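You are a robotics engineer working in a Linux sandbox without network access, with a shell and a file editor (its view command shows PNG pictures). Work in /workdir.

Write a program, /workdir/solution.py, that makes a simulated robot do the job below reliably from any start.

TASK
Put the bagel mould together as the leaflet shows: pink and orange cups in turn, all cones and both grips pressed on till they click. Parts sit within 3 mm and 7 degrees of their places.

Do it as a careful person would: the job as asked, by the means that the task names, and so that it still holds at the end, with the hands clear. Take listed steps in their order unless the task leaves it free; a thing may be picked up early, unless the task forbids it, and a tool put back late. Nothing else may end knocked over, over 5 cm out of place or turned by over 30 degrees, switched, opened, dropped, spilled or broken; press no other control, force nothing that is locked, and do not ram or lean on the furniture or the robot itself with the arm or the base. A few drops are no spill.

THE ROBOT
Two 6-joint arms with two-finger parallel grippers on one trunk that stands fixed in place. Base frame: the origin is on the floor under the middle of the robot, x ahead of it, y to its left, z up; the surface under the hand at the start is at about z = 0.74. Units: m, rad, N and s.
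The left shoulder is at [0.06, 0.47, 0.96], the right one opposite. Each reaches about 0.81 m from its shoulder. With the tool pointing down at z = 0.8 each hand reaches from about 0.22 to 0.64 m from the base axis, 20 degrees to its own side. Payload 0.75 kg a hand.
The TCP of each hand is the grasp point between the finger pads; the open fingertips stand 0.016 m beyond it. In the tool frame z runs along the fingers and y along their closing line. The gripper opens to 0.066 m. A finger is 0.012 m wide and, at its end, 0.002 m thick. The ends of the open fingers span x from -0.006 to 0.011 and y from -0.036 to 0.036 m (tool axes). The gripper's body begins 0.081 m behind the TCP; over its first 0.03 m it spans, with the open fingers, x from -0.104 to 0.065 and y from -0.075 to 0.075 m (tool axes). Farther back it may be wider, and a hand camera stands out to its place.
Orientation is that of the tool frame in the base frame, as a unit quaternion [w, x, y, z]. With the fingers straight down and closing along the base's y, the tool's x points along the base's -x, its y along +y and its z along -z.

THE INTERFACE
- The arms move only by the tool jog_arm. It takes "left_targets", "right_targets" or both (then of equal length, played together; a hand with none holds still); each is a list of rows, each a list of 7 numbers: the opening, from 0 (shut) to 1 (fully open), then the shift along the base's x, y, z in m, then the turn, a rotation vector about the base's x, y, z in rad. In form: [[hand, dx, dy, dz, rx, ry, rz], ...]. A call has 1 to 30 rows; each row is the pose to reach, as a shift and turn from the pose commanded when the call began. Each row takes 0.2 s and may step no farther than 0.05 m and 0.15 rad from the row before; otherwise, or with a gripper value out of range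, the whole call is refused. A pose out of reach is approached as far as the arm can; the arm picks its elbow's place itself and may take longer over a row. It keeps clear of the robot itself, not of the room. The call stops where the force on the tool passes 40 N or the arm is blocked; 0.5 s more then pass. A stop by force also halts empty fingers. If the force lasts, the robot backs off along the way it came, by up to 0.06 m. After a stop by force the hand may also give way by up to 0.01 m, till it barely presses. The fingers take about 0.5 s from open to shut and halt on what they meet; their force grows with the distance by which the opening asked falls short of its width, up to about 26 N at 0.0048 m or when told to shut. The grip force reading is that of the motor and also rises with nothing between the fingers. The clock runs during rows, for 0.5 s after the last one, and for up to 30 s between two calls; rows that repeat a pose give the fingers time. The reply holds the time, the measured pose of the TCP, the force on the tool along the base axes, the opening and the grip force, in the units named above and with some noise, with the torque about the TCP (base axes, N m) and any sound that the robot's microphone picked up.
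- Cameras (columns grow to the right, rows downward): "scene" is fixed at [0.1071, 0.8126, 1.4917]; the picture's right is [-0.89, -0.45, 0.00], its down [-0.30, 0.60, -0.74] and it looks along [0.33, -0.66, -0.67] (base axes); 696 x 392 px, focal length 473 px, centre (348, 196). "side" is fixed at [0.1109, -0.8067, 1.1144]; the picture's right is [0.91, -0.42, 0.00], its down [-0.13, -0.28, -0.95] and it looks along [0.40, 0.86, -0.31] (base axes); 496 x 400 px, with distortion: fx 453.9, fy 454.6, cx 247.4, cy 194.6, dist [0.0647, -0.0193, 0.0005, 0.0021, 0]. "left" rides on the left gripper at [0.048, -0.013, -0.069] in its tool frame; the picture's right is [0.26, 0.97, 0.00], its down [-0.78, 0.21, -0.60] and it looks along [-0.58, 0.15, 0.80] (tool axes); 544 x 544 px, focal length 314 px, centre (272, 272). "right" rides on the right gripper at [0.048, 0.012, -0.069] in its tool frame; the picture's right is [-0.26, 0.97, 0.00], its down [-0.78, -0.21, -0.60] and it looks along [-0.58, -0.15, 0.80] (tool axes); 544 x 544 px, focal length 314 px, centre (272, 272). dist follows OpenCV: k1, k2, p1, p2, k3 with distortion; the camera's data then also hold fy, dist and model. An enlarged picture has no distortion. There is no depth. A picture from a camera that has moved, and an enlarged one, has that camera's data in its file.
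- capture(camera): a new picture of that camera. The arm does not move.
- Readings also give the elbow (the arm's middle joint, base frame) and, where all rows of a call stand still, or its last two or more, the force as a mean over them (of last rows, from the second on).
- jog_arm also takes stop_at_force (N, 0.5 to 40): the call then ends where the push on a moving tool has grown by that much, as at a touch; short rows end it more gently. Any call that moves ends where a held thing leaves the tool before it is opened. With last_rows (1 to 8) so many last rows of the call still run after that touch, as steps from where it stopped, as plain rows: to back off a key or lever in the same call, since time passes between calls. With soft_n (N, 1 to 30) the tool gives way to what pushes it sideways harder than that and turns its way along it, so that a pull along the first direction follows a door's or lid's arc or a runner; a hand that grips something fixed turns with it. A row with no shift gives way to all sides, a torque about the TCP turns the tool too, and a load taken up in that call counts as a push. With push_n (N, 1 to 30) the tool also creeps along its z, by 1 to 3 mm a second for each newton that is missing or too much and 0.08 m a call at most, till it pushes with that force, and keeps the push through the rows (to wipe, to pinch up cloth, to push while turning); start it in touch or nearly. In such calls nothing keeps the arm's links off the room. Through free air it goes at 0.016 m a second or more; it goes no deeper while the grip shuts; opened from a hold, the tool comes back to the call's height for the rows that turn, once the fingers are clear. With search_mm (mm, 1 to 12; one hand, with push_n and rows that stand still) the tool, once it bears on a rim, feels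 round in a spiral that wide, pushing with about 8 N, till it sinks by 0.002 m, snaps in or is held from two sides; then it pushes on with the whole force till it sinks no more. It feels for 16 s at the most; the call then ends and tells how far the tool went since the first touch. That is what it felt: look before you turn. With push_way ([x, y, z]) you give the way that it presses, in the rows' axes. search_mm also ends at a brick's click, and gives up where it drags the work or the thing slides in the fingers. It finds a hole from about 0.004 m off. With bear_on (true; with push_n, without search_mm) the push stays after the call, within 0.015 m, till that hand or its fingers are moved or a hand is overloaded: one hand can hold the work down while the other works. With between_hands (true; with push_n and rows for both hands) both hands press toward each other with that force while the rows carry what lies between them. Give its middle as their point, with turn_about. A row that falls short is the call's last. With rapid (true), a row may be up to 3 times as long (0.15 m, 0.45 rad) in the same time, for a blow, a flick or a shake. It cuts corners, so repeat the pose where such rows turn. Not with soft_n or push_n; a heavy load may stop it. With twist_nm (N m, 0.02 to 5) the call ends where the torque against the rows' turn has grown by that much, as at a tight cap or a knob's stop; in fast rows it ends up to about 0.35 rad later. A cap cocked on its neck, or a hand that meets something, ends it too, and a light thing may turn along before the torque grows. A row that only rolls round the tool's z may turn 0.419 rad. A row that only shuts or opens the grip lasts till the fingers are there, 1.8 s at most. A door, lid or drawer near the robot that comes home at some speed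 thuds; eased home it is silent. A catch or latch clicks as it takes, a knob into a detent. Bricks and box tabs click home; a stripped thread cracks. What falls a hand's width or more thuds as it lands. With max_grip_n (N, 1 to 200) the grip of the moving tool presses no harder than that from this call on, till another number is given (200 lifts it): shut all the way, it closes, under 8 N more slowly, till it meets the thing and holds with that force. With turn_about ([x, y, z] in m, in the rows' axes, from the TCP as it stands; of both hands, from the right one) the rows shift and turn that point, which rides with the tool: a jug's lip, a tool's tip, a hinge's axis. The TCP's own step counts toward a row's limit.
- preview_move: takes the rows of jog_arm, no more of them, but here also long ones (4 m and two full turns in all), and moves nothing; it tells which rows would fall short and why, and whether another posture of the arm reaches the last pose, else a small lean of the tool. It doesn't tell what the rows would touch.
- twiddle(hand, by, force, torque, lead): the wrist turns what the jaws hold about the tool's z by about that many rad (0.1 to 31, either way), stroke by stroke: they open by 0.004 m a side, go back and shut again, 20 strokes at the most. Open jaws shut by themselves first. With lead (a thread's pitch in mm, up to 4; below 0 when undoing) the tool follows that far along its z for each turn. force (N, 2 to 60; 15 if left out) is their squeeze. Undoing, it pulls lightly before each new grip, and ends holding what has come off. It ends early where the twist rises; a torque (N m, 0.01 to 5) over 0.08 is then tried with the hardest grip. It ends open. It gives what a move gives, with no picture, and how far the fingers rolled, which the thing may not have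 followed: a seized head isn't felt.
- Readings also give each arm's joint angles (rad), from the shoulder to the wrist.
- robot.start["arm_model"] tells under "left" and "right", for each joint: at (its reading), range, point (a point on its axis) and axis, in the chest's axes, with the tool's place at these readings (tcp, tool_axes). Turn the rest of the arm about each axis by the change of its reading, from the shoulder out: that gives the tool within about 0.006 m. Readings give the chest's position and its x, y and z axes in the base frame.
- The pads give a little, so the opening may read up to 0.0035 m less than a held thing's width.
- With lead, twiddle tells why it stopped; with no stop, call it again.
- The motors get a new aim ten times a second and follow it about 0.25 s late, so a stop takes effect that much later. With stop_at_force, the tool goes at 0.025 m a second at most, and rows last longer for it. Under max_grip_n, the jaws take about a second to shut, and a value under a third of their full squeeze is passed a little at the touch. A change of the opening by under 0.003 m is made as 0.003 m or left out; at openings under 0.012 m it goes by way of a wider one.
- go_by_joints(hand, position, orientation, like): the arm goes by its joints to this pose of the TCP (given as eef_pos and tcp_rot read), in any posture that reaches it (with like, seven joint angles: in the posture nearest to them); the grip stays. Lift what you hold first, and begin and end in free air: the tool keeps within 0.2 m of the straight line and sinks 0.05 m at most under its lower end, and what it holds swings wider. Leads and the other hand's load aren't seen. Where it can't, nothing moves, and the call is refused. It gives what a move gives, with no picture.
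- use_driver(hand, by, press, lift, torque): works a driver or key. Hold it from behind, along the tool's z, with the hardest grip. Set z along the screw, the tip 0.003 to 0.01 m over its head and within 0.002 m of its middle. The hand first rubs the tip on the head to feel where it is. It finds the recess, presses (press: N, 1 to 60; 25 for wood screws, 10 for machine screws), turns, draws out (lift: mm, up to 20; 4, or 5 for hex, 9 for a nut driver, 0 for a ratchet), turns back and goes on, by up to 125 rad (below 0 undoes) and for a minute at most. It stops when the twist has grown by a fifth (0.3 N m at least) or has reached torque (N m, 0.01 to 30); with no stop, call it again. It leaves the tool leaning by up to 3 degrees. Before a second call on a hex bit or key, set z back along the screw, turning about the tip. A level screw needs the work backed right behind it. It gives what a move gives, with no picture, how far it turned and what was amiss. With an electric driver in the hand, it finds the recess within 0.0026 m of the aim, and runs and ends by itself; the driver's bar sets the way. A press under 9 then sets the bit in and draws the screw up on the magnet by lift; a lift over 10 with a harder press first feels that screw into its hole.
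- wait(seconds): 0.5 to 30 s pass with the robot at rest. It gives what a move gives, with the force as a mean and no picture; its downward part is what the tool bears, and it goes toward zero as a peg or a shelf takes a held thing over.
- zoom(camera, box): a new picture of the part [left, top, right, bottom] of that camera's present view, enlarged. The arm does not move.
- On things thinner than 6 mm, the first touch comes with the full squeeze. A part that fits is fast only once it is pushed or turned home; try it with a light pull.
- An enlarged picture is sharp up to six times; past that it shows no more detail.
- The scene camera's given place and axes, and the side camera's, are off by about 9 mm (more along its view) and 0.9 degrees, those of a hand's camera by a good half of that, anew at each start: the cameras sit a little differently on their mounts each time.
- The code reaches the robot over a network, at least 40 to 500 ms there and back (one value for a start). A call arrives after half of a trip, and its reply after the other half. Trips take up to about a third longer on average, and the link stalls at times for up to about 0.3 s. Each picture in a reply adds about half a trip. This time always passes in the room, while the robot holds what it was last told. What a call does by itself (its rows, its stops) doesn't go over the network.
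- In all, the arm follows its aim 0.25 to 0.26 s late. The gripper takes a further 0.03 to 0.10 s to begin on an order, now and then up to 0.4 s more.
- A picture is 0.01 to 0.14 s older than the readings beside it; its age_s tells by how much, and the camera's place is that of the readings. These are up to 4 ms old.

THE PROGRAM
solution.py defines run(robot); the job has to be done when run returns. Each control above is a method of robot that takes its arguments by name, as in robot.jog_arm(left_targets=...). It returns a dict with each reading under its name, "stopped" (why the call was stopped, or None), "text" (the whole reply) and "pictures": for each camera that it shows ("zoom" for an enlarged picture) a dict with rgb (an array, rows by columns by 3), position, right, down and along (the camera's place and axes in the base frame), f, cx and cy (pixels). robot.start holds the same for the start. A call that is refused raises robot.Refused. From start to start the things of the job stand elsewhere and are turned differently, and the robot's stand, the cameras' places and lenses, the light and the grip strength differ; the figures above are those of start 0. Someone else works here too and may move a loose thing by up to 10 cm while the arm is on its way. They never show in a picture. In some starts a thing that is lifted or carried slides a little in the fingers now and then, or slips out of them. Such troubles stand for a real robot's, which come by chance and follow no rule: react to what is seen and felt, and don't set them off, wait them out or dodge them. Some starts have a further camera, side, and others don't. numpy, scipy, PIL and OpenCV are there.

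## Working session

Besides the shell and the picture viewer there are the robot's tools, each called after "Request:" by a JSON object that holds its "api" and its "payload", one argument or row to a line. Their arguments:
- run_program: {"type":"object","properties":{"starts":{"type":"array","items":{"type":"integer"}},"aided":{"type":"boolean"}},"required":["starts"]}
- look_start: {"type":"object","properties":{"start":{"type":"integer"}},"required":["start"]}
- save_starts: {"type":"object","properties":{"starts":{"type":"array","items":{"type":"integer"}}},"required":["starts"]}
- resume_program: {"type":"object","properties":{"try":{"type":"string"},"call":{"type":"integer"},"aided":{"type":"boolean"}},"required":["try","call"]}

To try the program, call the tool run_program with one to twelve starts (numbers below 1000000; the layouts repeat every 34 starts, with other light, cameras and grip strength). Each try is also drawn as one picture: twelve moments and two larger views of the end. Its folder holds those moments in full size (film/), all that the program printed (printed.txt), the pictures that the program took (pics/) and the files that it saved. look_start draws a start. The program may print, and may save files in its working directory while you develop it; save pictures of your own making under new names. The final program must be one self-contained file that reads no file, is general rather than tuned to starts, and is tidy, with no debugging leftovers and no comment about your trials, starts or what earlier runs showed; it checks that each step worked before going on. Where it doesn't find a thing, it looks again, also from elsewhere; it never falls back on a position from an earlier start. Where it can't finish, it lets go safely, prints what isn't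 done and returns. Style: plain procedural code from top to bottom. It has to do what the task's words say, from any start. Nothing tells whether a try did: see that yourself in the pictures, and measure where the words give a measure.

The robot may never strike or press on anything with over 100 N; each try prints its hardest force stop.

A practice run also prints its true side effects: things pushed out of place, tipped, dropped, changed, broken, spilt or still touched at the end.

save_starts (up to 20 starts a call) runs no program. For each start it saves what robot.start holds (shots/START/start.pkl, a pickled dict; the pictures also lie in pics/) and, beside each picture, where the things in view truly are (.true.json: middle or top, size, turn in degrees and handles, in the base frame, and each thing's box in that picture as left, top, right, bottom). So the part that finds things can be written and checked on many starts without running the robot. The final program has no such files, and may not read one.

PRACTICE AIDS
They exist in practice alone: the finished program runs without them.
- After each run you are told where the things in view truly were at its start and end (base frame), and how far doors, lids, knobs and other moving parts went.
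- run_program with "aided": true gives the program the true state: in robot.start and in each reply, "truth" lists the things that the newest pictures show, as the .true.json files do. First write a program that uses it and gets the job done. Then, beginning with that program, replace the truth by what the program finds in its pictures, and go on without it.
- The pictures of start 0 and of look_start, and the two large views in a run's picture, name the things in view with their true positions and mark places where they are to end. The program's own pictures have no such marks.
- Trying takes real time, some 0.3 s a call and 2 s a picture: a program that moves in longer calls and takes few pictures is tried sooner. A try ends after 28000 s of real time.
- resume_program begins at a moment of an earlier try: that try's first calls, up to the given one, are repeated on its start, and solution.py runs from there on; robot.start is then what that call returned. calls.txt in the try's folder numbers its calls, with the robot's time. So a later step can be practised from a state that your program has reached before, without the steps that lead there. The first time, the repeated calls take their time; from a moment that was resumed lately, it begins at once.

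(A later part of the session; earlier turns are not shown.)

```bash
cd /workdir/dev; cat p4_plan.py
```

```text
# ---------------------------------------------------------------- keeping clear

# Points on the hand, in its tool frame: the slide, the camera and its bracket, the wrist; and one finger.
BODY = np.array([(x, y, -0.075) for x in (-0.022, 0.022) for y in np.linspace(-0.075, 0.075, 11)]
                + [(x, y, z) for y in (-0.026, -0.009, 0.009, 0.026)
                   for x, z in ((0.038, -0.07), (0.055, -0.071), (0.066, -0.083), (0.066, -0.11), (-0.04, -0.08),
                                (-0.06, -0.082), (-0.08, -0.086), (-0.107, -0.096), (-0.107, -0.135))]
                + list(lathe((0.05, -0.15), (0.05, -0.22))[::5]))
FINGER = np.vstack([np.linspace(tip, root, 8) for tip, root in (
    ((0.005, 0, 0), (0.02, 0.005, -0.065)), ((0.005, 0.002, 0), (0.02, 0.028, -0.065)),
    ((-0.005, 0, 0), (-0.032, 0.005, -0.065)), ((-0.005, 0.002, 0), (-0.032, 0.028, -0.065)))]) + TIP
TRAVEL_HEIGHT = TABLE + 0.052
PARKED = np.array([0.0, -0.2, 1.95, 0.0, 1.35, 0.0])


def finger_points(gap):
    finger = FINGER + [0.0, gap / 2, 0.0]
    return np.vstack([finger, finger * [1, -1, 1]])


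def disc(radius):
    return cv2.getStructuringElement(cv2.MORPH_ELLIPSE, (2 * int(round(radius / CELL)) + 1,) * 2)


def all_but(*skip):
    things = [world["frame"]] + world["parts"] + placed_parts()
    return [thing for thing in things if thing["pose"] is not None and not any(thing is other for other in skip)]


def tops_of(things, margin):
    """The height of these things on the level grid, each wider by the margin."""
    tops = np.full(GRID.shape[:2], TABLE, np.float32)
    pieces = [piece @ thing["pose"][1].T + thing["pose"][0] for thing in things for piece in solids(thing)]
    for piece in sorted(pieces, key=lambda piece: piece[:, 2].max()):
        cv2.fillConvexPoly(tops, cv2.convexHull(np.round(cell_of(piece)).astype(np.int32)), float(piece[:, 2].max()))
    return cv2.dilate(tops, disc(margin))


def heights(things, margin):
    return np.maximum(tops_of(things, margin), world["room"])


def height_maps(things):
    """The heights with the margin that must be kept, and with the one that is better kept."""
    return heights(things, 0.004), heights(things, 0.014)


def height_under(tops, points):
    cells = np.clip(np.round(cell_of(points)).astype(int), 0, [tops.shape[1] - 1, tops.shape[0] - 1])
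    return tops[cells[..., 1], cells[..., 0]]


def clearance(tops, pose, points):
    placed = points @ pose[1].T + pose[0]
    return (placed[:, 2] - height_under(tops, placed)).min()


def folds_in(q):
    """Whether the bracket on the hand would come near the forearm."""
    bracket = about_y(q[4]) @ about_z(q[5]) @ np.array([[-0.107, -0.107], [-0.024, 0.024], [0.062, 0.062]])
    return bool(((bracket[2] < 0.03) & (length(bracket[:2].T) < 0.05)).any())


def strain(q):
    """How near a posture is to the ends of the joints' ranges."""
    spare = np.minimum(q - JOINT_LOW, JOINT_HIGH - q) / [0.1, 0.25, 0.35, 1.2, 0.4, 0.3]
    return (np.maximum(1 - spare, 0) ** 2).sum()


def posture(hand, pose, gap, tops, room=-0.002, slack=0.0):
    """The readings for a tool pose, or None if it is out of reach or touches something."""
    q = joints_for(hand, *pose, slack)
    if q is None or folds_in(q + arms[hand]["offsets"]):
        return None
    return q if min(clearance(tops, pose, finger_points(gap)), clearance(tops, pose, BODY) - 0.008) > room else None


def moving_points(hand):
    arm = arms[hand]
    points = [finger_points(max(arm["gap"], arm["opening"])), BODY]
    if arm["held"] is not None:
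        points += [piece[::4] @ arm["hold"][1].T + arm["hold"][0] for piece in solids(arm["held"])]
    return np.vstack(points)


def raised(hand, q, points):
    """The posture straight above this one in which the hand and its load clear all parts."""
    place, axes = tool_pose(hand, q)
    lift = TRAVEL_HEIGHT - (points @ axes[2] + place[2]).min()
    high = joints_for(hand, place + lift * UP, axes, slack=0.2) if lift > 0.002 else q
    return q - [0, lift / 0.5, 0, 0, 0, 0] if high is None else high


def cross(hand, goal):
    """Up, across and down to a posture."""
    points, tops = moving_points(hand), np.maximum(heights(all_but(), 0.01), TRAVEL_HEIGHT - 0.018)
    start, end = raised(hand, arms[hand]["q"], points), raised(hand, goal, points)

    def headroom(path):
        return min(-1.0 if folds_in(q) else clearance(tops, tool_pose(hand, q), points)
                   for a, b in zip(path, path[1:]) for q in np.linspace(a, b, int(abs(b - a).max() / 0.05) + 3)[1:-1])

    paths = [[start, end]]
    for lift in (0.05, 0.12, 0.25, 0.45):
        over, tucked = lift * np.array([0, -1, 0, 0, 0, 0]), lift * np.array([0, -2, 1, 0, -0.3, 0])
        paths += [[start, (start + end) / 2 + over, end],
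                  [start, 0.85 * start + 0.15 * end + over, 0.15 * start + 0.85 * end + over, end],
                  [start, start + tucked, end + tucked, end]]
    path = next((path for path in paths if headroom(path) > 0.008), None) or max(paths, key=headroom)
    path = [arms[hand]["q"]] + path + [goal]
    return drive(hand, [b for a, b in zip(path, path[1:]) if abs(b - a).max() > 1e-6] or [goal])


def park(hand):
    return abs(arms[hand]["q"] - PARKED).max() < 0.1 or cross(hand, PARKED)


def travel(hand, goal):
    """Goes to a posture, with the other arm out of the way."""
    return park(OTHER[hand]) and cross(hand, goal)


# ---------------------------------------------------------------- looking

ROUND = np.radians(np.arange(0, 360, 15))

# Where a camera surveys the table from: ahead, to its arm's own side, with the hand's heading and lean.
OUTLOOKS = ((0.46, 0.40, -1.57, 0.6), (0.46, 0.47, 1.57, 0.6), (0.47, 0.15, 1.57, 0.6), (0.42, 0.12, -0.1, 0.8))


def viewing_postures(hand, point, distances, backs=(0.0,)):
    """Postures whose camera has the point just beyond the fingertips, at one of these distances."""
    tops, postures = np.maximum(heights(all_but(), 0.02), TABLE + 0.05), []
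    toward = about_z(bearing(point - shoulder(hand)))[:, 0]
    ray = np.array([-np.sin(0.28), -0.1 * SIDE[hand], np.cos(0.28)])
    for axes in (tool_axes(heading, lean) for heading in ROUND[::2] for lean in (-0.3, -0.05, 0.2, 0.45, 0.7)):
        places = [point - back * toward - axes @ (MOUNT_PLACE[hand] + distance * ray)
                  for back in backs for distance in distances]
        choices = [posture(hand, (place, axes), FULL_GAP, tops, 0.015) for place in places]
        postures += [q for q in choices if q is not None][:1]
    return postures


def overviews(hand):
    """Pictures down on this arm's half of the table, from the outside in, and from other places each time."""
    arm, s = arms[hand], SIDE[hand]
    shift = np.array([(0.0, 0.0, 0.0), (0.04, 0.03, -0.04), (-0.03, -0.02, -0.03)][arm["surveys"] % 3])
    arm["opening"], arm["surveys"] = FULL_GAP, arm["surveys"] + 1
    for x, y, heading, lean in OUTLOOKS:
        axes = tool_axes(s * heading, lean)
        q = joints_for(hand, (shift + [x, y, 1.15]) * [1, -s, 1] - axes @ MOUNT_PLACE[hand], axes, slack=0.1)
        if q is not None and travel(hand, q):
            yield take_view(hand)


def frame_views(hand, count):
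    """Pictures of the frame with the wrist turned in ways that differ as much as can be."""
    postures, chosen = viewing_postures(hand, world["frame"]["pose"][0], (0.22, 0.27), (0.0, 0.05)), []

    def novelty(q):
        return min([length((q - other) * [1, 1, 1, 1, 1.5, 0.4]) for other in chosen], default=9.0) - 0.3 * strain(q)

    for _ in range(min(count, len(postures))):
        chosen.append(max(postures, key=novelty))
    chosen.sort(key=lambda q: -(q[3] + q[5]) * np.sign(arms[hand]["q"][5]))
    return [take_view(hand) for q in chosen if travel(hand, q)]


def looks_at(point):
    """Pictures of a place from above with each free hand, and then of the whole table."""
    hands = [hand for hand in SIDE if arms[hand]["held"] is None]
    hands.sort(key=lambda hand: length(point - shoulder(hand)))
    for hand in hands:
        postures = viewing_postures(hand, point, (0.27, 0.22), (0.0, 0.05, 0.1))
        costs = [strain(q) + 0.1 * abs(q[5]) + 5 * length((tool_pose(hand, q)[0] - point)[:2]) for q in postures]
        arms[hand]["opening"] = FULL_GAP
        if postures and travel(hand, postures[np.argmin(costs)]):
            yield take_view(hand)
    for hand in hands:
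        yield from overviews(hand)


# ---------------------------------------------------------------- planning grasps

LEANS = (0.25, 0.0, 0.45, 0.62, -0.3, -0.55)
SKEWS = (0.0, 0.22, -0.22, 0.44, -0.44)
HOVER = 0.045
NO_WAY = {"cost": np.inf}


def cheapest(ways):
    return min(ways, key=lambda way: way["cost"], default=NO_WAY)


def possible(way):
    return way["cost"] < np.inf


def first_way(plan, parts):
    """The plan for the first of these parts that has one, or None."""
    return next(filter(possible, map(plan, parts)), None)


def upright(part):
    return part["pose"][1][2, 2] > 0.9


def on_back(part):
    return part["pose"][1][2, 2] < -0.7


def grip_kinds(axes):
    """A grip is held across its width; one that has toppled is rolled over by its ends."""
    yaw, up = bearing(axes[:, 0]) + np.array([0.0, np.pi]), axes[2, 2]
    along, width = MIDDLE["grip"] + 0.002 * up, 0.02 if abs(up) > 0.7 else GRIP_HEIGHT
    rolls = [(along, 0.06, [way], (0.62, 0.72, -0.6, -0.72, -0.8), (0.0,), 0.5) for way in yaw + np.pi / 2 if up < 0.7]
    return rolls + [(along, width, yaw, LEANS[:-1], SKEWS, 0.0), (along, width, yaw, (-0.55, 0.72, -0.8), SKEWS, 1.0),
                    (along, 0.06, yaw + np.pi / 2, LEANS + (0.72, -0.8), (0.0,), 6.0)]


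def cup_kinds(axis):
    """A tilted cup is best met from its open side, and with both fingers at one height of its wall."""
    leans = LEANS + (0.72,)
    if length(axis[:2]) < 0.08:
        return [(0.0248, 0.058, ROUND, leans, (0.0,), 0.0)]
    ways = [(heading, lean, -axis @ tool_axes(heading, lean)) for heading in bearing(axis) + ROUND for lean in leans]
    return [(0.0248, 0.058, [heading], (lean,), (0.0,), 8 * abs(slope) + 1 - steepness)
            for heading, lean, (_, slope, steepness) in ways if steepness > 0.33]


def styles(part):
    """The ways to hold a part: where along its axis, across what width, with which headings, lean and skew.

    With a skew the fingers come down at an angle to the part and swing it round as they shut.
    """
    shape, axes = SHAPE[part["kind"]], part["pose"][1]
    if shape == "grip":
        kinds = grip_kinds(axes)
    elif shape == "cup":
        kinds = cup_kinds(axes[:, 2])
    elif upright(part):
        kinds = [(0.027, 0.0135, ROUND, LEANS, (0.0,), 0.0)]
    else:
        yaw = bearing(axes[:, 2])
        kinds = [(0.025, 0.0135, [yaw + np.pi], (0.5, 0.6, 0.7, 0.25, -0.3, -0.6, -0.72, -0.78, -0.85), SKEWS, 0.0),
                 (0.025, 0.0135, [yaw], (-0.7, -0.78, -0.85, -0.3, 0.25, 0.5, 0.72), SKEWS, 0.0),
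                 (0.0175, 0.035, [yaw + np.pi / 2, yaw - np.pi / 2],
                  (0.25, 0.55, 0.73, -0.5, -0.6, -0.68, -0.78, -0.85), SKEWS[:3], 2.0),
                 (0.0175, 0.0135, [yaw, yaw + np.pi],
                  (0.55, 0.73, -0.5, -0.6, -0.68, -0.78), (0.66, -0.66, 0.9, -0.9, 1.1, -1.1), 0.0)]
    return [{"along": along, "width": width, "gap": min(width + 0.022 + 0.025 * abs(skew), FULL_GAP),
             "headings": headings, "lean": lean, "skew": skew, "name": (width, lean, skew),
             "cost": cost + (lean - 0.2) ** 2 + 8 * abs(skew)}
            for along, width, headings, leans, skews, cost in kinds for lean in leans for skew in skews]


def grasp_pose(part, style, heading):
    """The tool pose whose fingertips reach a little below the point that they pinch."""
    axes = tool_axes(heading, style["lean"])
    steepness = -axes[:, 2] @ (part["pose"][1][:, 2] if SHAPE[part["kind"]] == "cup" else UP)
    beyond = (0.006 - 0.005 * np.sqrt(max(1 - steepness ** 2, 0.0))) / steepness
    return part["pose"][0] + style["along"] * part["pose"][1][:, 2] + beyond * axes[:, 2] - axes @ TIP, axes


def ease(hand, pose, gap, maps, slack=0.0):
    """What it costs to come down to a tool pose."""
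    q = posture(hand, pose, gap, maps[0], -0.002 - slack / 25, slack)
    high = None if q is None else joints_for(hand, pose[0] + HOVER * UP, pose[1], slack=0.1 + slack)
    if high is None or abs(high - q).max() > 0.5:
        return np.inf
    return strain(q) + 0.04 * abs(q - arms[hand]["q"]).max() + (posture(hand, pose, gap, maps[1]) is None)


def best_grasp(hand, part, style, maps, slack=0.0):
    """The easiest heading for a style; what has failed on this part before costs more."""
    poses = [grasp_pose(part, style, heading + style["skew"]) for heading in style["headings"]]
    costs = [ease(hand, pose, style["gap"], maps, slack) for pose in poses]
    best = int(np.argmin(costs))
    heading, failures = style["headings"][best], part.get("failures", []).count((hand, style["name"]))
    return {"cost": costs[best] + style["cost"] + 0.7 * failures, "hand": hand, "part": part, "style": style,
            "heading": heading, "pose": poses[best], "hold": seen_from(grasp_pose(part, style, heading), part["pose"])}


def grasps(part, maps):
    hands = [hand for hand in SIDE if length(middle(part)[:2] - shoulder(hand)[:2]) < 0.78]
    ways = [best_grasp(hand, part, style, maps) for hand in hands for style in styles(part)]
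    return sorted(filter(possible, ways), key=lambda way: way["cost"])


def holding(hold, pose):
    """The tool pose that gives the held thing this pose."""
    axes = pose[1] @ hold[1].T
    return pose[0] - axes @ hold[0], axes


def release_gap(grasp):
    return min(grasp["style"]["width"] + 0.012, FULL_GAP)


def best_setting(grasp, poses, maps, slack=0.0):
    """The easiest of these poses to set a held thing in."""
    hand, hold, gap = grasp["hand"], grasp["hold"], release_gap(grasp)
    return cheapest({"cost": ease(hand, holding(hold, pose), gap, maps, slack), "pose": pose} for pose in poses)


def seat_poses(seat):
    place, axes = seat_pose(seat)
    return [(place, axes @ about_z(spin)) for spin in ((0.0, np.pi) if seat["kind"] == "grip" else ROUND)]


def seat_maps(seat, *skip):
    return height_maps(all_but(*skip, seat["cup"]["part"] if seat["kind"] == "cone" else None))


def standing_axes(grasp):
    """How a part held like this is best stood on the table, or from its back on its side; None if it would fall."""
    rest = turn([-np.sign(grasp["hold"][1][2, 1]) * np.pi / 2, 0, 0]) if on_back(grasp["part"]) else np.eye(3)
    camera_side, _, fingers = grasp["hold"][1] @ rest.T
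    lean = np.arccos(np.clip(-fingers[2], -1, 1))
    tilt = max(lean - (0.68 if camera_side[2] > 0 else 0.82), 0.0)
    axis = np.cross(UP, fingers)
    return turn(tilt * axis / (length(axis) + 1e-9)) @ rest if tilt < 0.36 else None


def table_poses(grasp, spot, stand):
    shape = SHAPE[grasp["part"]["kind"]]
    axes = standing_axes(grasp) if stand else grasp["part"]["pose"][1]
    return [] if axes is None else [resting(shape, spot, about_z(spin) @ axes) for spin in ROUND]


def elbow_room(part):
    """For each place on the table, the gap that would be left around the part there."""
    bare = (cv2.erode(world["table"], disc(0.02)) > 0) & (heights(all_but(part), 0.002) < TABLE + 0.001)
    distance = cv2.distanceTransform((bare & (world["reserved"] == 0)).astype(np.uint8), cv2.DIST_L2, 5) * CELL
    return distance - (0.016 if part["kind"] == "cone" else 0.033)


def free_spots(part, hands, toward):
    """Bare places on the table, the handiest for these arms first."""
    spots, room, chosen = GRID[::10, ::10], elbow_room(part)[::10, ::10], []
    cost = sum(((length(spots[..., :2] - shoulder(hand)[:2]) - 0.5) / 0.12) ** 2 for hand in hands)
    cost = cost + 25 * np.maximum(0.045 - room, 0) + 2 * length(spots[..., :2] - toward[:2])
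    for spot in spots[room > 0.013][np.argsort(cost[room > 0.013])]:
        if len(chosen) < 12 and all(length(spot - other) > 0.035 for other in chosen):
            chosen.append(spot)
    return chosen


# ---------------------------------------------------------------- planning the next step

def plan_mount(part, seat, maps, known):
    """The best way to take a part straight to its seat; known keeps the seat's maps and the costs found there."""
    ways = []
    for grasp in grasps(part, maps) if upright(part) else []:
        key = grasp["hand"], grasp["style"]["name"]
        if key not in known:
            known[key] = best_setting(grasp, seat_poses(seat), known["maps"])["cost"]
        ways += [] if grasp["style"]["skew"] else [dict(grasp, cost=grasp["cost"] + known[key], spot=None)]
    return cheapest(ways)


def plan_move(part, stand, takers, toward, worth):
    """The best way to move a part on the table; worth(part, maps) is what remains to do from there."""
    maps, ways, round_base = height_maps(all_but(part)), [], stand and part["kind"] != "grip"
    options = [grasp for grasp in grasps(part, maps) if not stand or standing_axes(grasp) is not None]
    for hand in {grasp["hand"]: None for grasp in options}:
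        for spot in free_spots(part, [hand] + takers, toward):
            for grasp in [grasp for grasp in options if grasp["hand"] == hand][:3]:
                poses = table_poses(grasp, spot, stand)
                tilt = np.arccos(min(abs(poses[0][1][2]).max(), 1.0)) if stand else 0.0
                for choice in [poses] if round_base else [[pose] for pose in poses[::2]]:
                    setting = best_setting(grasp, choice, maps)
                    cost = grasp["cost"] + setting["cost"] + 4 * tilt
                    ways.append(dict(grasp, cost=cost, spot=spot, stand=stand, goal=setting["pose"]))
    best, known = NO_WAY, {}
    for way in sorted(filter(possible, ways), key=lambda way: way["cost"])[:60]:
        if way["cost"] >= best["cost"]:
            break
        axes = np.eye(3) if round_base else way["goal"][1]
        key = tuple(np.round(np.r_[way["spot"], axes.ravel()], 2))
        if key not in known:
            known[key] = worth(dict(part, pose=resting(SHAPE[part["kind"]], way["spot"], axes)), maps)
        best = cheapest([best, dict(way, cost=way["cost"] + known[key])])
    return best


def cost_to_stand(part, maps):
    return cheapest(grasp for grasp in grasps(part, maps) if standing_axes(grasp) is not None)["cost"]


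def plan_aside(part):
    """The best way to bring a part to a free and handy place, upright if that can be done at once."""
    way = plan_move(part, True, [], middle(part), cost_to_stand)
    if way["cost"] < 6.0 or upright(part):
        return way
    return cheapest([way, plan_move(part, False, [], middle(part), cost_to_stand)])


def plan_turning(part, toward):
    """The best way to lay a lying part down so that it is easier to stand up than now."""
    if on_back(part):
        return plan_aside(part)
    way = NO_WAY if upright(part) else plan_move(part, False, [], toward, cost_to_stand)
    return way if way["cost"] < cost_to_stand(part, height_maps(all_but(part))) else NO_WAY


def plan_step(seat, parts):
    """The next thing to do toward filling a seat: mount a part, stand it where it can be mounted, or turn it first."""
    known, place = {"maps": seat_maps(seat)}, seat_pose(seat)[0]
    parts = sorted(parts, key=lambda part: length(middle(part) - place) - upright(part) + 0.1 * len(part["failures"]))
    direct = cheapest(plan_mount(part, seat, height_maps(all_but(part)), known) for part in parts)
    if direct["cost"] < 2.5:
        return direct

    def cost_to_mount(moved, maps):
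        return plan_mount(moved, seat, maps, known)["cost"]

    taker, ways = min(SIDE, key=lambda hand: length(place - shoulder(hand))), [dict(direct, cost=direct["cost"] - 1.5)]
    for part in parts:
        ways.append(plan_move(part, True, [taker], place, cost_to_mount))
        if cheapest(ways)["cost"] < 3.5:
            break
    if cheapest(ways)["cost"] > 4.5:
        ways += [dict(way, cost=way["cost"] + 3.0) for way in (plan_turning(part, place) for part in parts)]
    return cheapest(ways)


def plan_unblocking(part):
    """The best way to move aside a loose part that keeps the hand from this one."""
    grasp = cheapest(grasps(part, height_maps(all_but(*world["parts"]))))
    if not possible(grasp):
        return NO_WAY
    blockers = [other for other in world["parts"] if other is not part
                and posture(grasp["hand"], grasp["pose"], grasp["style"]["gap"], tops_of([other], 0.008)) is None]
    points = np.vstack([BODY, finger_points(FULL_GAP)]) @ grasp["pose"][1].T + grasp["pose"][0]
    cells = np.round(cell_of(points[points[:, 2] < TRAVEL_HEIGHT])).astype(np.int32)
    cv2.fillConvexPoly(world["reserved"], cv2.convexHull(cells), 1)
    return cheapest(plan_aside(other) for other in blockers)


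# ---------------------------------------------------------------- planning a place for the frame

def mould_at(pose):
    """The finished mould, were the frame to lie like this."""
    parts = [{"kind": seat["kind"], "pose": carried(pose, (seat["place"], seat["axes"]))} for seat in world["seats"]]
    return [{"kind": "frame", "pose": pose}] + parts


def within_reach(pose, limit):
    """Whether every empty seat could be filled at no more than this cost with the frame in this pose."""
    parts = [part for part, seat in zip(mould_at(pose)[1:], world["seats"])
             if seat["part"] is None and SHAPE[seat["kind"]] != "cup"]
    spans = [min(length((part["pose"][0] - shoulder(hand))[:2]) for hand in SIDE) for part in parts]
    costs = (cheapest(grasps(parts[i], [world["room"]] * 2))["cost"] for i in np.argsort(spans)[::-1])
    return max(spans, default=0.0) < 0.71 and all(cost < limit for cost in costs)


def hindrance(pose, part):
    """How much harder the mould as it is now, in this pose, would make it to take a part."""
    frame, *parts = mould_at(pose)
    maps = height_maps([frame] + [other for other, seat in zip(parts, world["seats"]) if seat["part"] is not None])
    free = cheapest(grasps(part, [world["room"]] * 2))
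    return cheapest(grasps(part, maps))["cost"] - free["cost"] if possible(free) else 0.0


def handles():
    """Where the frame can be pinched: on the web between two empty holes, or on a bare rib."""
    empty = [seat["place"] * [1, 1, 0] for seat in world["seats"] if seat["part"] is None and seat["kind"] != "cone"]
    holes = [place for place in empty if abs(place[1]) > 0.01]
    webs = [((a + b) / 2 - 0.0015 * UP, bearing(b - a), 0.025, 0.0)
            for i, a in enumerate(holes) for b in holes[:i] if length(b - a) < 0.09]
    ribs = [(rib + 0.008 * UP, 0.0, 0.004, 2.0) for rib in empty if abs(rib[1]) < 0.01]
    for place, across, width, cost in webs + ribs:
        handle = {"kind": "frame", "pose": carried(world["frame"]["pose"], (place, about_z(across)))}
        headings = bearing(handle["pose"][1][:, 1]) + np.array([0.0, np.pi])
        for lean in (0.25, 0.0, 0.45, -0.3, -0.55):
            yield handle, {"along": 0.0, "width": width, "gap": width + 0.022, "headings": headings, "lean": lean,
                           "skew": 0.0, "name": None, "cost": cost + 5 * length(place)}


def frame_path(goal):
    start = world["frame"]["pose"]
    return [nudged(start, share * pose_miss(start, goal)) for share in np.linspace(0, 1, 6)]


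def plan_drag(hemmed):
    """The least shift of the frame that frees these parts and has all seats well within reach, and how to hold it."""
    start, maps = world["frame"]["pose"], [world["room"]] * 2
    free = (cv2.erode(world["table"], disc(0.01)) > 0) & (world["room"] < TABLE + 0.02)
    rim = np.vstack(SOLIDS["frame"][:2])[::5]
    spots = np.array([middle(part) for part in world["parts"]] + [np.zeros(3)])

    def cost(goal):
        local = abs((spots - goal[0]) @ goal[1])
        in_way = ((local[:, 0] < 0.18) & (local[:, 1] < 0.125)).sum()
        return length(pose_miss(start, goal) * [20, 20, 0, 0, 0, 3]) + 0.3 * in_way

    goals = [nudged(start, np.array([x, y, 0, 0, 0, yaw])) for x in np.arange(-0.12, 0.061, 0.015)
             for y in np.arange(-0.12, 0.121, 0.03) for yaw in np.radians([0, -13, 13, -26, 26, -45, 45])]
    holds = [best_grasp(hand, handle, style, maps) for handle, style in handles() for hand in SIDE]
    holds = [dict(grasp, hold=seen_from(grasp["pose"], start)) for grasp in holds if possible(grasp)]
    for goal in sorted(goals, key=cost):
        on_table = height_under(free, rim @ goal[1].T + goal[0]).all()
        if on_table and within_reach(goal, 0.6) and all(hindrance(goal, part) < 2 for part in hemmed):
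            way = cheapest(dict(grasp, cost=grasp["cost"] + best_setting(grasp, [goal], maps)["cost"], goal=goal)
                           for grasp in holds)
            if possible(way):
                return way
    return NO_WAY
```

```bash
cd /workdir/dev; cat p5_job.py
```

```text
# ---------------------------------------------------------------- handling parts

# The most force that the fingers may use on each thing, and how far above its seat a part begins to enter.
SQUEEZE = {"cup": 8.0, "cone": 200.0, "grip": 200.0, "frame": 200.0}
ENTRY = {"cup": 0.006, "cone": 0.0085, "grip": 0.009}

# Below this opening the fingers have lost a part; above the other they have a cup by its flange, which slips.
EMPTY_GAP = {"cup": 0.04, "cone": 0.004, "grip": 0.004}
FLANGE_GAP = 0.0502


def lifted(pose, height):
    return pose[0] + height * UP, pose[1]


def above(hand, pose):
    return tool_pose(hand)[0][2] - pose[0][2]


def hover(hand, pose):
    """Goes to the place above a tool pose and takes a picture there."""
    q = joints_for(hand, *lifted(pose, HOVER), slack=0.15)
    return take_view(hand) if q is not None and travel(hand, q) else None


def lower(hand, pose, within=0.003):
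    """Comes down to a tool pose. False if the hand stays farther above it than this."""
    for _ in range(2):
        if not reach(hand, [pose], 0.5):
            return False
        if above(hand, pose) < 0.003:
            break
    return above(hand, pose) < within


def rise(hand):
    pose = tool_pose(hand)
    if not reach(hand, [lifted(pose, HOVER / 3), lifted(pose, HOVER)]) and above(hand, pose) < HOVER / 2:
        drive(hand, [arms[hand]["q"] - [0, HOVER / 0.5, 0, 0, 0, 0]], 0.6)


def still_held(hand):
    """Whether the fingers hold their part; where one was lost is kept for the search."""
    arm = arms[hand]
    if arm["held"] is not None and arm["gap"] < EMPTY_GAP[SHAPE[arm["held"]["kind"]]]:
        print(f"A {SHAPE[arm['held']['kind']]} slipped out of the fingers and has to be found again.")
        note("LOST", arm["gap"], tool_pose(hand)[0] * 1000)
        arm["held"], world["changed at"] = None, np.r_[tool_pose(hand)[0][:2], TABLE]
    return arm["held"] is not None


def pinch(grasp):
    """Comes down around a thing and shuts the fingers. If they do not hold it, they open and rise again."""
    hand, style, pose, shape = grasp["hand"], grasp["style"], grasp["pose"], SHAPE[grasp["part"]["kind"]]
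    for last in (False, True):
        if not (reach(hand, [lifted(pose, 0.017)]) and settle(hand, lifted(pose, 0.017), 0.001) and lower(hand, pose)):
            break
        note("down", pose_miss(tool_pose(hand), pose) * 1000, force(hand))
        set_gap(hand, 0.0, max_grip_n=SQUEEZE[shape])
        gap = arms[hand]["gap"]
        note("gap", gap * 1000)
        held = 0.72 * style["width"] - 0.002 < gap < style["width"] + 0.003 + 0.015 * abs(style["skew"])
        if held and (last or shape != "cup" or gap < FLANGE_GAP):
            return True
        set_gap(hand, style["gap"])
        if not held:
            break
        note("FLANGE")
        pose = lifted(pose, 0.003)
    note("PINCH FAILED", pose_miss(tool_pose(hand), pose) * 1000, force(hand))
    rise(hand)
    return False


def take(grasp):
    """Looks closely at a part and picks it up. False if it is not as expected, or not in the fingers."""
    hand, part, style = grasp["hand"], grasp["part"], grasp["style"]
    arm, before = arms[hand], dict(part)
    arm["opening"] = style["gap"]
    part["failures"].append((hand, style["name"]))
    view = hover(hand, grasp["pose"])
    if view is None:
        return False
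    note_parts(view, part)
    if part["view"] != view["number"]:
        note("NOT SEEN")
        forget(part)
        world["changed at"] = middle(part)
        return False
    note("seen", (middle(part) - middle(before)) * 1000, part["merit"])
    alike = [dict(other, headings=[heading]) for other in styles(part) if other["name"] == style["name"]
             for heading in other["headings"] if abs(wrap(heading - grasp["heading"])) < 0.25]
    maps = height_maps(all_but(part))
    grasp = cheapest(best_grasp(hand, part, other, maps, 0.02) for other in alike)
    if not possible(grasp) or part["kind"] != before["kind"] or part["pose"][1][:, 2] @ before["pose"][1][:, 2] < 0.9:
        note("CHANGED")
        return False
    if not pinch(grasp):
        part["merit"] = 0.4
        return False
    forget(part)
    offset = (grasp["pose"][0] - tool_pose(hand)[0]) @ grasp["pose"][1] * [1, 0, 1]
    arm.update(held=part, hold=(grasp["hold"][0] + offset, grasp["hold"][1]), grasp=grasp, touched=False)
    rise(hand)
    return still_held(hand)


def let_go(hand):
    """Opens the fingers a little and leaves upward. Returns the part, with the pose in which it was left."""
    arm = arms[hand]
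    part, arm["held"] = arm["held"], None
    part.update(pose=carried(tool_pose(hand), arm["hold"]), merit=0.7)
    set_gap(hand, release_gap(arm["grasp"]))
    rise(hand)
    return part


def held_grasp(hand):
    return dict(arms[hand]["grasp"], hold=arms[hand]["hold"])


def put_down(hand, way):
    """Sets the held part on the table as planned, or else on another free place."""
    arm, part, tried = arms[hand], arms[hand]["held"], []
    track_hold(take_view(hand))
    for _ in range(8):
        grasp, maps, room = held_grasp(hand), height_maps(all_but()), elbow_room(part)
        spots = free_spots(part, [hand], tool_pose(hand)[0])
        choices = [(spot, table_poses(grasp, spot, stand)) for stand in (True, False) for spot in spots]
        if way["spot"] is not None:
            any_spin = way["stand"] and part["kind"] != "grip"
            choices.insert(0, (way["spot"], table_poses(grasp, way["spot"], True) if any_spin else [way["goal"]]))
        settings = (dict(best_setting(grasp, poses, maps), spot=spot) for spot, poses in choices
                    if height_under(room, spot) > 0.01 and all(length(spot - other) > 0.02 for other in tried))
        setting = next(filter(possible, settings), None)
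        if setting is None:
            break
        tried.append(setting["spot"])
        view = hover(hand, holding(arm["hold"], setting["pose"]))
        if not still_held(hand):
            return
        if view is None:
            continue
        track_hold(view)
        note_parts(view)
        pose = holding(arm["hold"], setting["pose"])
        clear = (height_under(elbow_room(part), setting["spot"]) > 0.005
                 and ease(hand, pose, release_gap(grasp), height_maps(all_but()), 0.05) < np.inf)
        down = clear and reach(hand, [lifted(pose, 0.008)]) and lower(hand, lifted(pose, -0.001), 0.008)
        note("put", clear, down, pose_miss(tool_pose(hand), pose) * 1000, force(hand))
        if not still_held(hand):
            return
        if down:
            let_go(hand)
            if upright(part) and part["kind"] != "grip":
                part["pose"] = resting(SHAPE[part["kind"]], setting["spot"], np.eye(3))
            if way["spot"] is not None:
                part["failures"] = []
            world["parts"].append(part)
            return
        arm["touched"] = arm["touched"] or clear
        rise(hand)
    set_down_anyhow(hand)


def set_down_anyhow(hand):
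    """Lowers the hand over a free place until it or its load is on the table, and lets go."""
    note("ANYHOW")
    arm = arms[hand]
    spot = (free_spots(arm["held"], [hand], tool_pose(hand)[0]) + [tool_pose(hand)[0]])[0]
    axes = tool_axes(bearing(spot - shoulder(hand)), 0.25)
    pose = np.r_[spot[:2], TABLE - (moving_points(hand) @ axes[2]).min()], axes
    if hover(hand, pose):
        lower(hand, pose)
    let_go(hand)
    world["changed at"] = np.r_[spot[:2], TABLE]


# ---------------------------------------------------------------- mounting

def clicked(hand):
    return any(word in arms[hand]["sounds"] for word in ("snap", "click"))


def sight_seat(view, seat):
    """Measures the seat close up. False if it is not as expected."""
    found = track_frame(view, seat_pose(seat)[0])
    if seat["kind"] != "cone":
        return found
    return not note_jam(view, seat["cup"]) and track_cup(view, seat)


def seated(hand, seat, spin):
    """The tool pose that has the held part in its seat, turned by spin in the frame."""
    return holding(arms[hand]["hold"], (seat_pose(seat)[0], world["frame"]["pose"][1] @ spin))


def run_up(hand, entry):
    """The pose from which the shoulder alone brings the tool down to the entry, and the held part's way there."""
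    q, point = joints_for(hand, *entry, slack=0.2), arms[hand]["hold"][0]
    if q is None:
        return lifted(entry, 0.006), UP
    start = tool_pose(hand, q - [0, 0.006 / length((entry[0] - shoulder(hand))[:2]), 0, 0, 0, 0])
    return start, start[0] - entry[0] + (start[1] - entry[1]) @ point


def thread(hand, seat, spin):
    """Lines the held part up just above its seat and lowers it in. False if it catches.

    The more often it has caught, the farther aside it is aimed, and the sooner a cup is left to slide in by itself.
    """
    arm, shape, misses = arms[hand], SHAPE[seat["kind"]], seat["misses"]
    entry, leeway = ENTRY[shape], 0.0008 * min(misses, 3) if shape == "cup" else 0.0
    aside = 0.0006 * np.sqrt(max(misses - 1, 0) % 9) * about_z(2.4 * misses)[:, 0]
    if not reach(hand, [run_up(hand, lifted(seated(hand, seat, spin), entry + 0.001))[0]]) or not still_held(hand):
        return False
    view = take_view(hand)
    if not track_hold(view) or not sight_seat(view, seat):
        return False
    goal = seated(hand, seat, spin)
    note("AIM", seat["kind"], hand, *["%.2f" % v for v in np.r_[in_hand(view)[0]["pose"][0] * 1000, seat_pose(seat)[0] * 1000, turn_of(in_hand(view)[0]["pose"][1] @ (world["frame"]["pose"][1] @ spin).T) * 1000, bearing(goal[1][:, 0]), bearing(world["frame"]["pose"][1][:, 0])]])
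    start, way = run_up(hand, (goal[0] + entry * UP + aside, goal[1]))
    if not settle(hand, start, 0.0006, arm["hold"][0], way):
        return False
    for _ in range(2):
        drop = above(hand, goal) - entry + 0.0045
        if drop > 0.0015:
            drive(hand, [arm["q"] + [0, drop / length((goal[0] - shoulder(hand))[:2]), 0, 0, 0, 0]], 0.2)
            note("in", pose_miss(tool_pose(hand), goal) * 1000, force(hand), clicked(hand))
    if above(hand, goal) > entry - 0.002 + leeway:
        return False
    reach(hand, [goal], 0.3)
    note("on", pose_miss(tool_pose(hand), goal) * 1000, force(hand), clicked(hand))
    return above(hand, goal) < (0.003 + leeway if shape == "cup" else 0.007)


def back_off(hand):
    """Lifts the held part off what it has caught on; the first move may only take away the push."""
    pose = lifted(tool_pose(hand), 0.007)
    for _ in range(3):
        if not reach(hand, [pose]) or above(hand, pose) > -0.003:
            break


def press_home(hand):
    """Presses harder and harder until the part clicks."""
    for _ in range(7):
        if clicked(hand) or not lean_on(hand, 5.0):
            break
        note("press", force(hand), clicked(hand))
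    return clicked(hand)


def leave_mounted(hand, seat):
    """Lets go of the part in its seat and looks whether it sits there."""
    drive(hand, [arms[hand]["q"] - [0, 0.0002, 0, 0, 0, 0]])
    seat["part"] = dict(let_go(hand), pose=seat_pose(seat))
    view = take_view(hand)
    track_frame(view, seat_pose(seat)[0])
    jammed = SHAPE[seat["kind"]] == "cup" and note_jam(view, seat)
    if not jammed and sits_well(view, seat) is False:
        inspect()


def mount(hand, seat):
    """Brings the held part to its seat and, but for a cup, presses it on till it clicks.

    A part that was pressed in vain has shifted in the fingers, and is not tried again before it is taken anew.
    """
    arm = arms[hand]
    for _ in range(3):
        setting = best_setting(held_grasp(hand), seat_poses(seat), seat_maps(seat), 0.02)
        if not seat_is_ready(seat) or not possible(setting):
            return
        spin = world["frame"]["pose"][1].T @ setting["pose"][1]
        view = hover(hand, seated(hand, seat, spin))
        if not still_held(hand) or view is None or not track_hold(view):
            return
        if not sight_seat(view, seat):
            inspect()
            continue
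        if ease(hand, seated(hand, seat, spin), release_gap(arm["grasp"]), seat_maps(seat), 0.05) == np.inf:
            continue
        for _ in range(3):
            arm["sounds"] = ""
            entered = thread(hand, seat, spin)
            if not still_held(hand):
                return
            if clicked(hand) or entered and (SHAPE[seat["kind"]] == "cup" or press_home(hand)):
                leave_mounted(hand, seat)
                return
            arm["touched"], seat["misses"] = True, seat["misses"] + 1
            back_off(hand)
            if entered or not seat_is_ready(seat):
                rise(hand)
                return
        rise(hand)


# ---------------------------------------------------------------- keeping track

def get_ready(robot):
    link["robot"] = robot
    world.update({"parts": [], "seats": [], "frame": {"kind": "frame", "pose": None}, "room": ROBOT_STAND,
                  "reserved": np.zeros(GRID.shape[:2], np.uint8), "changed at": None})
    for hand in SIDE:
        arms[hand] = {"offsets": np.zeros(6), "base": np.zeros(3), "camera": (MOUNT_PLACE[hand], MOUNT_AXES[hand]),
                      "opening": FULL_GAP, "held": None, "sounds": "", "surveys": 0}
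    take_readings(robot.start)
    for arm in arms.values():
        arm["aim"] = arm["q"]


def calibrate():
    """Surveys the table and calibrates both arms against the frame. False if the pictures do not agree."""
    views, closer, sightings = [], [], []
    for hand in ("right", "left"):
        own = list(overviews(hand))
        if len(own) < 2 or calibrate_camera(own) < 0.4:
            return False
        views += own
    for view in views:
        sighted = spot_frame(view, 0.55)
        if sighted is not None:
            sightings.append((view, sighted))
            world["frame"]["pose"] = level_pose(carried(camera_pose(view), sighted))
    if not sightings:
        return False
    calibrate_arms(sightings)
    map_room(views)
    for hand in ("left", "right"):
        closer += frame_views(hand, 4)
    for view in closer:
        sighted = sight_frame(view, world["frame"]["pose"], 0.38) or spot_frame(view, 0.55)
        sightings += [] if sighted is None else [(view, sighted)]
    misses = calibrate_arms(sightings)
    note("calibration", misses, len(closer), world["frame"]["pose"][0] * 1000)
    if (misses > 10).sum() > 1 or any(sum(view["hand"] == hand for view, _ in sightings) < 3 for hand in SIDE):
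        return False
    map_room(views)
    for view in views + closer:
        note_parts(view)
    return True


def lay_out_seats():
    """The seats in the leaflet's order; the row nearer the robot is pink, orange, pink."""
    axes = world["frame"]["pose"][1]
    holes = sorted(HOLES, key=lambda hole: -(axes @ hole)[0])
    cups = [{"kind": "pink" if ((axes @ (hole * [0, 1, 0]))[0] < 0) == (hole[0] != 0) else "orange",
             "place": hole - FLANGE * UP, "axes": np.eye(3)} for hole in holes]
    cones = [{"kind": "cone", "place": cup["place"] + CUP_FLOOR * UP, "axes": np.eye(3), "cup": cup} for cup in cups]
    grips = [{"kind": "grip", "place": rib - 0.0012 * UP, "axes": about_z(np.pi / 2)} for rib in RIBS]
    world["seats"] = sorted(cups, key=lambda cup: cup["kind"] != "pink") + cones + grips
    for seat in world["seats"]:
        seat.update(part=None, misses=0)


def seat_is_ready(seat):
    return seat["part"] is None and (seat["kind"] != "cone" or seat["cup"]["part"] is not None)


def open_seats():
    return [seat for seat in world["seats"] if seat_is_ready(seat) and seat["tries"] < 12]


def loose_parts(*kinds):
    """The surest of the known loose parts, no more of a kind than can be left."""
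    parts = sorted(world["parts"], key=lambda part: -part["merit"])
    return [part for kind in kinds for part in [part for part in parts if part["kind"] == kind][:missing().count(kind)]]


def missing():
    return [seat["kind"] for seat in world["seats"] if seat["part"] is None]


def all_known():
    return sum(part["merit"] > 0.35 for part in loose_parts(*KINDS)) == len(missing())


def search(point):
    """Looks for missing parts, first around this place."""
    note("SEARCH", point * 1000)
    for view in looks_at(point):
        if length(point - world["frame"]["pose"][0]) < 0.25:
            note_frame(view)
        note_parts(view)
        if all_known():
            return


def inspect():
    """Finds the frame again and looks at all that was mounted. A seat that never shows its part counts as empty."""
    note("INSPECT")
    doubted = [(seat, []) for seat in world["seats"] if seat["part"] is not None]
    for view in looks_at(world["frame"]["pose"][0]):
        if note_frame(view):
            doubted = [(seat, verdicts + [sits_well(view, seat)]) for seat, verdicts in doubted]
            doubted = [(seat, verdicts) for seat, verdicts in doubted if True not in verdicts]
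            if all(verdicts.count(False) >= 3 for _, verdicts in doubted):
                break
    for seat, verdicts in doubted:
        if verdicts.count(False) >= 2:
            note("EMPTY", seat["kind"])
            seat["part"], world["changed at"] = None, seat_pose(seat)[0]


# ---------------------------------------------------------------- the job

# After this many seconds no new step is begun.
PATIENCE = 3600.0


def carry_out(way, seat=None):
    """Takes a part, and mounts it or sets it down elsewhere."""
    note("PLAN", way["part"]["kind"], way["hand"], middle(way["part"])[:2] * 1000, str(way["style"]["name"]), way["cost"],
         *(("mount", seat_pose(seat)[0][:2] * 1000) if way["spot"] is None else ("stand" if way["stand"] else "lay", way["spot"][:2] * 1000)))
    if take(way) and way["spot"] is None:
        mount(way["hand"], seat)
    if still_held(way["hand"]):
        put_down(way["hand"], way)
    point, world["changed at"] = world["changed at"], None
    if point is not None and not all_known():
        search(point)


def drag_frame(way):
    """Pinches the frame and slides it over the table to its new place."""
    hand = way["hand"]
    note("DRAG", hand, pose_miss(world["frame"]["pose"], way["goal"]) * 1000, way["style"]["lean"], way["cost"])
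    arms[hand]["opening"] = way["style"]["gap"]
    view = hover(hand, way["pose"])
    seen = view is not None and track_frame(view, way["part"]["pose"][0])
    if seen and pinch(dict(way, pose=holding(way["hold"], world["frame"]["pose"]))):
        hold = seen_from(tool_pose(hand), world["frame"]["pose"])
        reach(hand, [lifted(holding(hold, pose), 0.001) for pose in frame_path(way["goal"])[1:]], 0.3)
        note("dragged", pose_miss(carried(tool_pose(hand), hold), way["goal"]) * 1000, force(hand))
        shift_frame(level_pose(carried(tool_pose(hand), hold)))
        set_gap(hand, way["style"]["gap"])
        rise(hand)
    inspect()


def make_room(limit):
    """Fetches the parts that the filled mould would hem in, and slides the frame to where all seats are in reach."""
    for _ in range(12):
        parts = loose_parts(*KINDS)
        hemmed = [part for part in parts if hindrance(world["frame"]["pose"], part) > 6]
        drag = NO_WAY if within_reach(world["frame"]["pose"], limit) and not hemmed else plan_drag(hemmed)
        path = frame_path(drag["goal"]) if possible(drag) else []
        swept = tops_of([{"kind": "frame", "pose": pose} for pose in path], 0.006)
        in_way = [part for part in parts if ((tops_of([part], 0.002) > TABLE) & (swept > TABLE)).any()]
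        later = mould_at(drag.get("goal", world["frame"]["pose"]))
        world["reserved"] = (np.maximum(cv2.dilate(swept, disc(0.02)), tops_of(later, 0.02)) > TABLE).astype(np.uint8)
        maps = height_maps(later)
        awkward = in_way + [part for part in parts
                            if cheapest(grasps(part, maps))["cost"] > 3.0 and part.get("moves", 0) < 3]
        way = first_way(plan_aside, awkward) or first_way(plan_unblocking, awkward)
        if way is not None:
            way["part"]["moves"] = way["part"].get("moves", 0) + 1
            carry_out(way)
        elif path:
            drag_frame(drag)
            limit += 0.3
        else:
            break
    world["reserved"][:] = 0


def work_toward(seat):
    """Does the next step for a seat or, where there is none, removes what hinders."""
    seat["tries"] += 1
    parts = loose_parts(seat["kind"])
    strays = [part for part in loose_parts(*KINDS) if on_frame(middle(part), 0.0)]
    way = first_way(plan_aside, strays) or plan_step(seat, parts)
    if not possible(way):
        way = first_way(plan_unblocking, parts) or NO_WAY
    if possible(way):
        carry_out(way, seat)
        world["reserved"][:] = 0
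        return
    note("NO WAY", seat["kind"], len(parts))
    seat["tries"] += 2
    for part in parts:
        forget(part)
    search(middle(parts[0]) if parts else world["frame"]["pose"][0])
    make_room(2.0)


def run(robot):
    get_ready(robot)
    if not any(calibrate() for _ in range(3)):
        print("Not done: the mould's frame was not found, so nothing was mounted.")
        return
    lay_out_seats()
    if not all_known():
        search(world["frame"]["pose"][0])
    make_room(0.9)
    for _ in range(3):
        for seat in world["seats"]:
            seat["tries"] = 0
        while open_seats() and link["time"] < PATIENCE:
            work_toward(open_seats()[0])
        inspect()
        if not missing():
            break
    for hand in SIDE:
        park(hand)
    if missing():
        print("Not done: these seats are empty: " + ", ".join(missing()) + ".")
    else:
        print("The mould is complete.")
```

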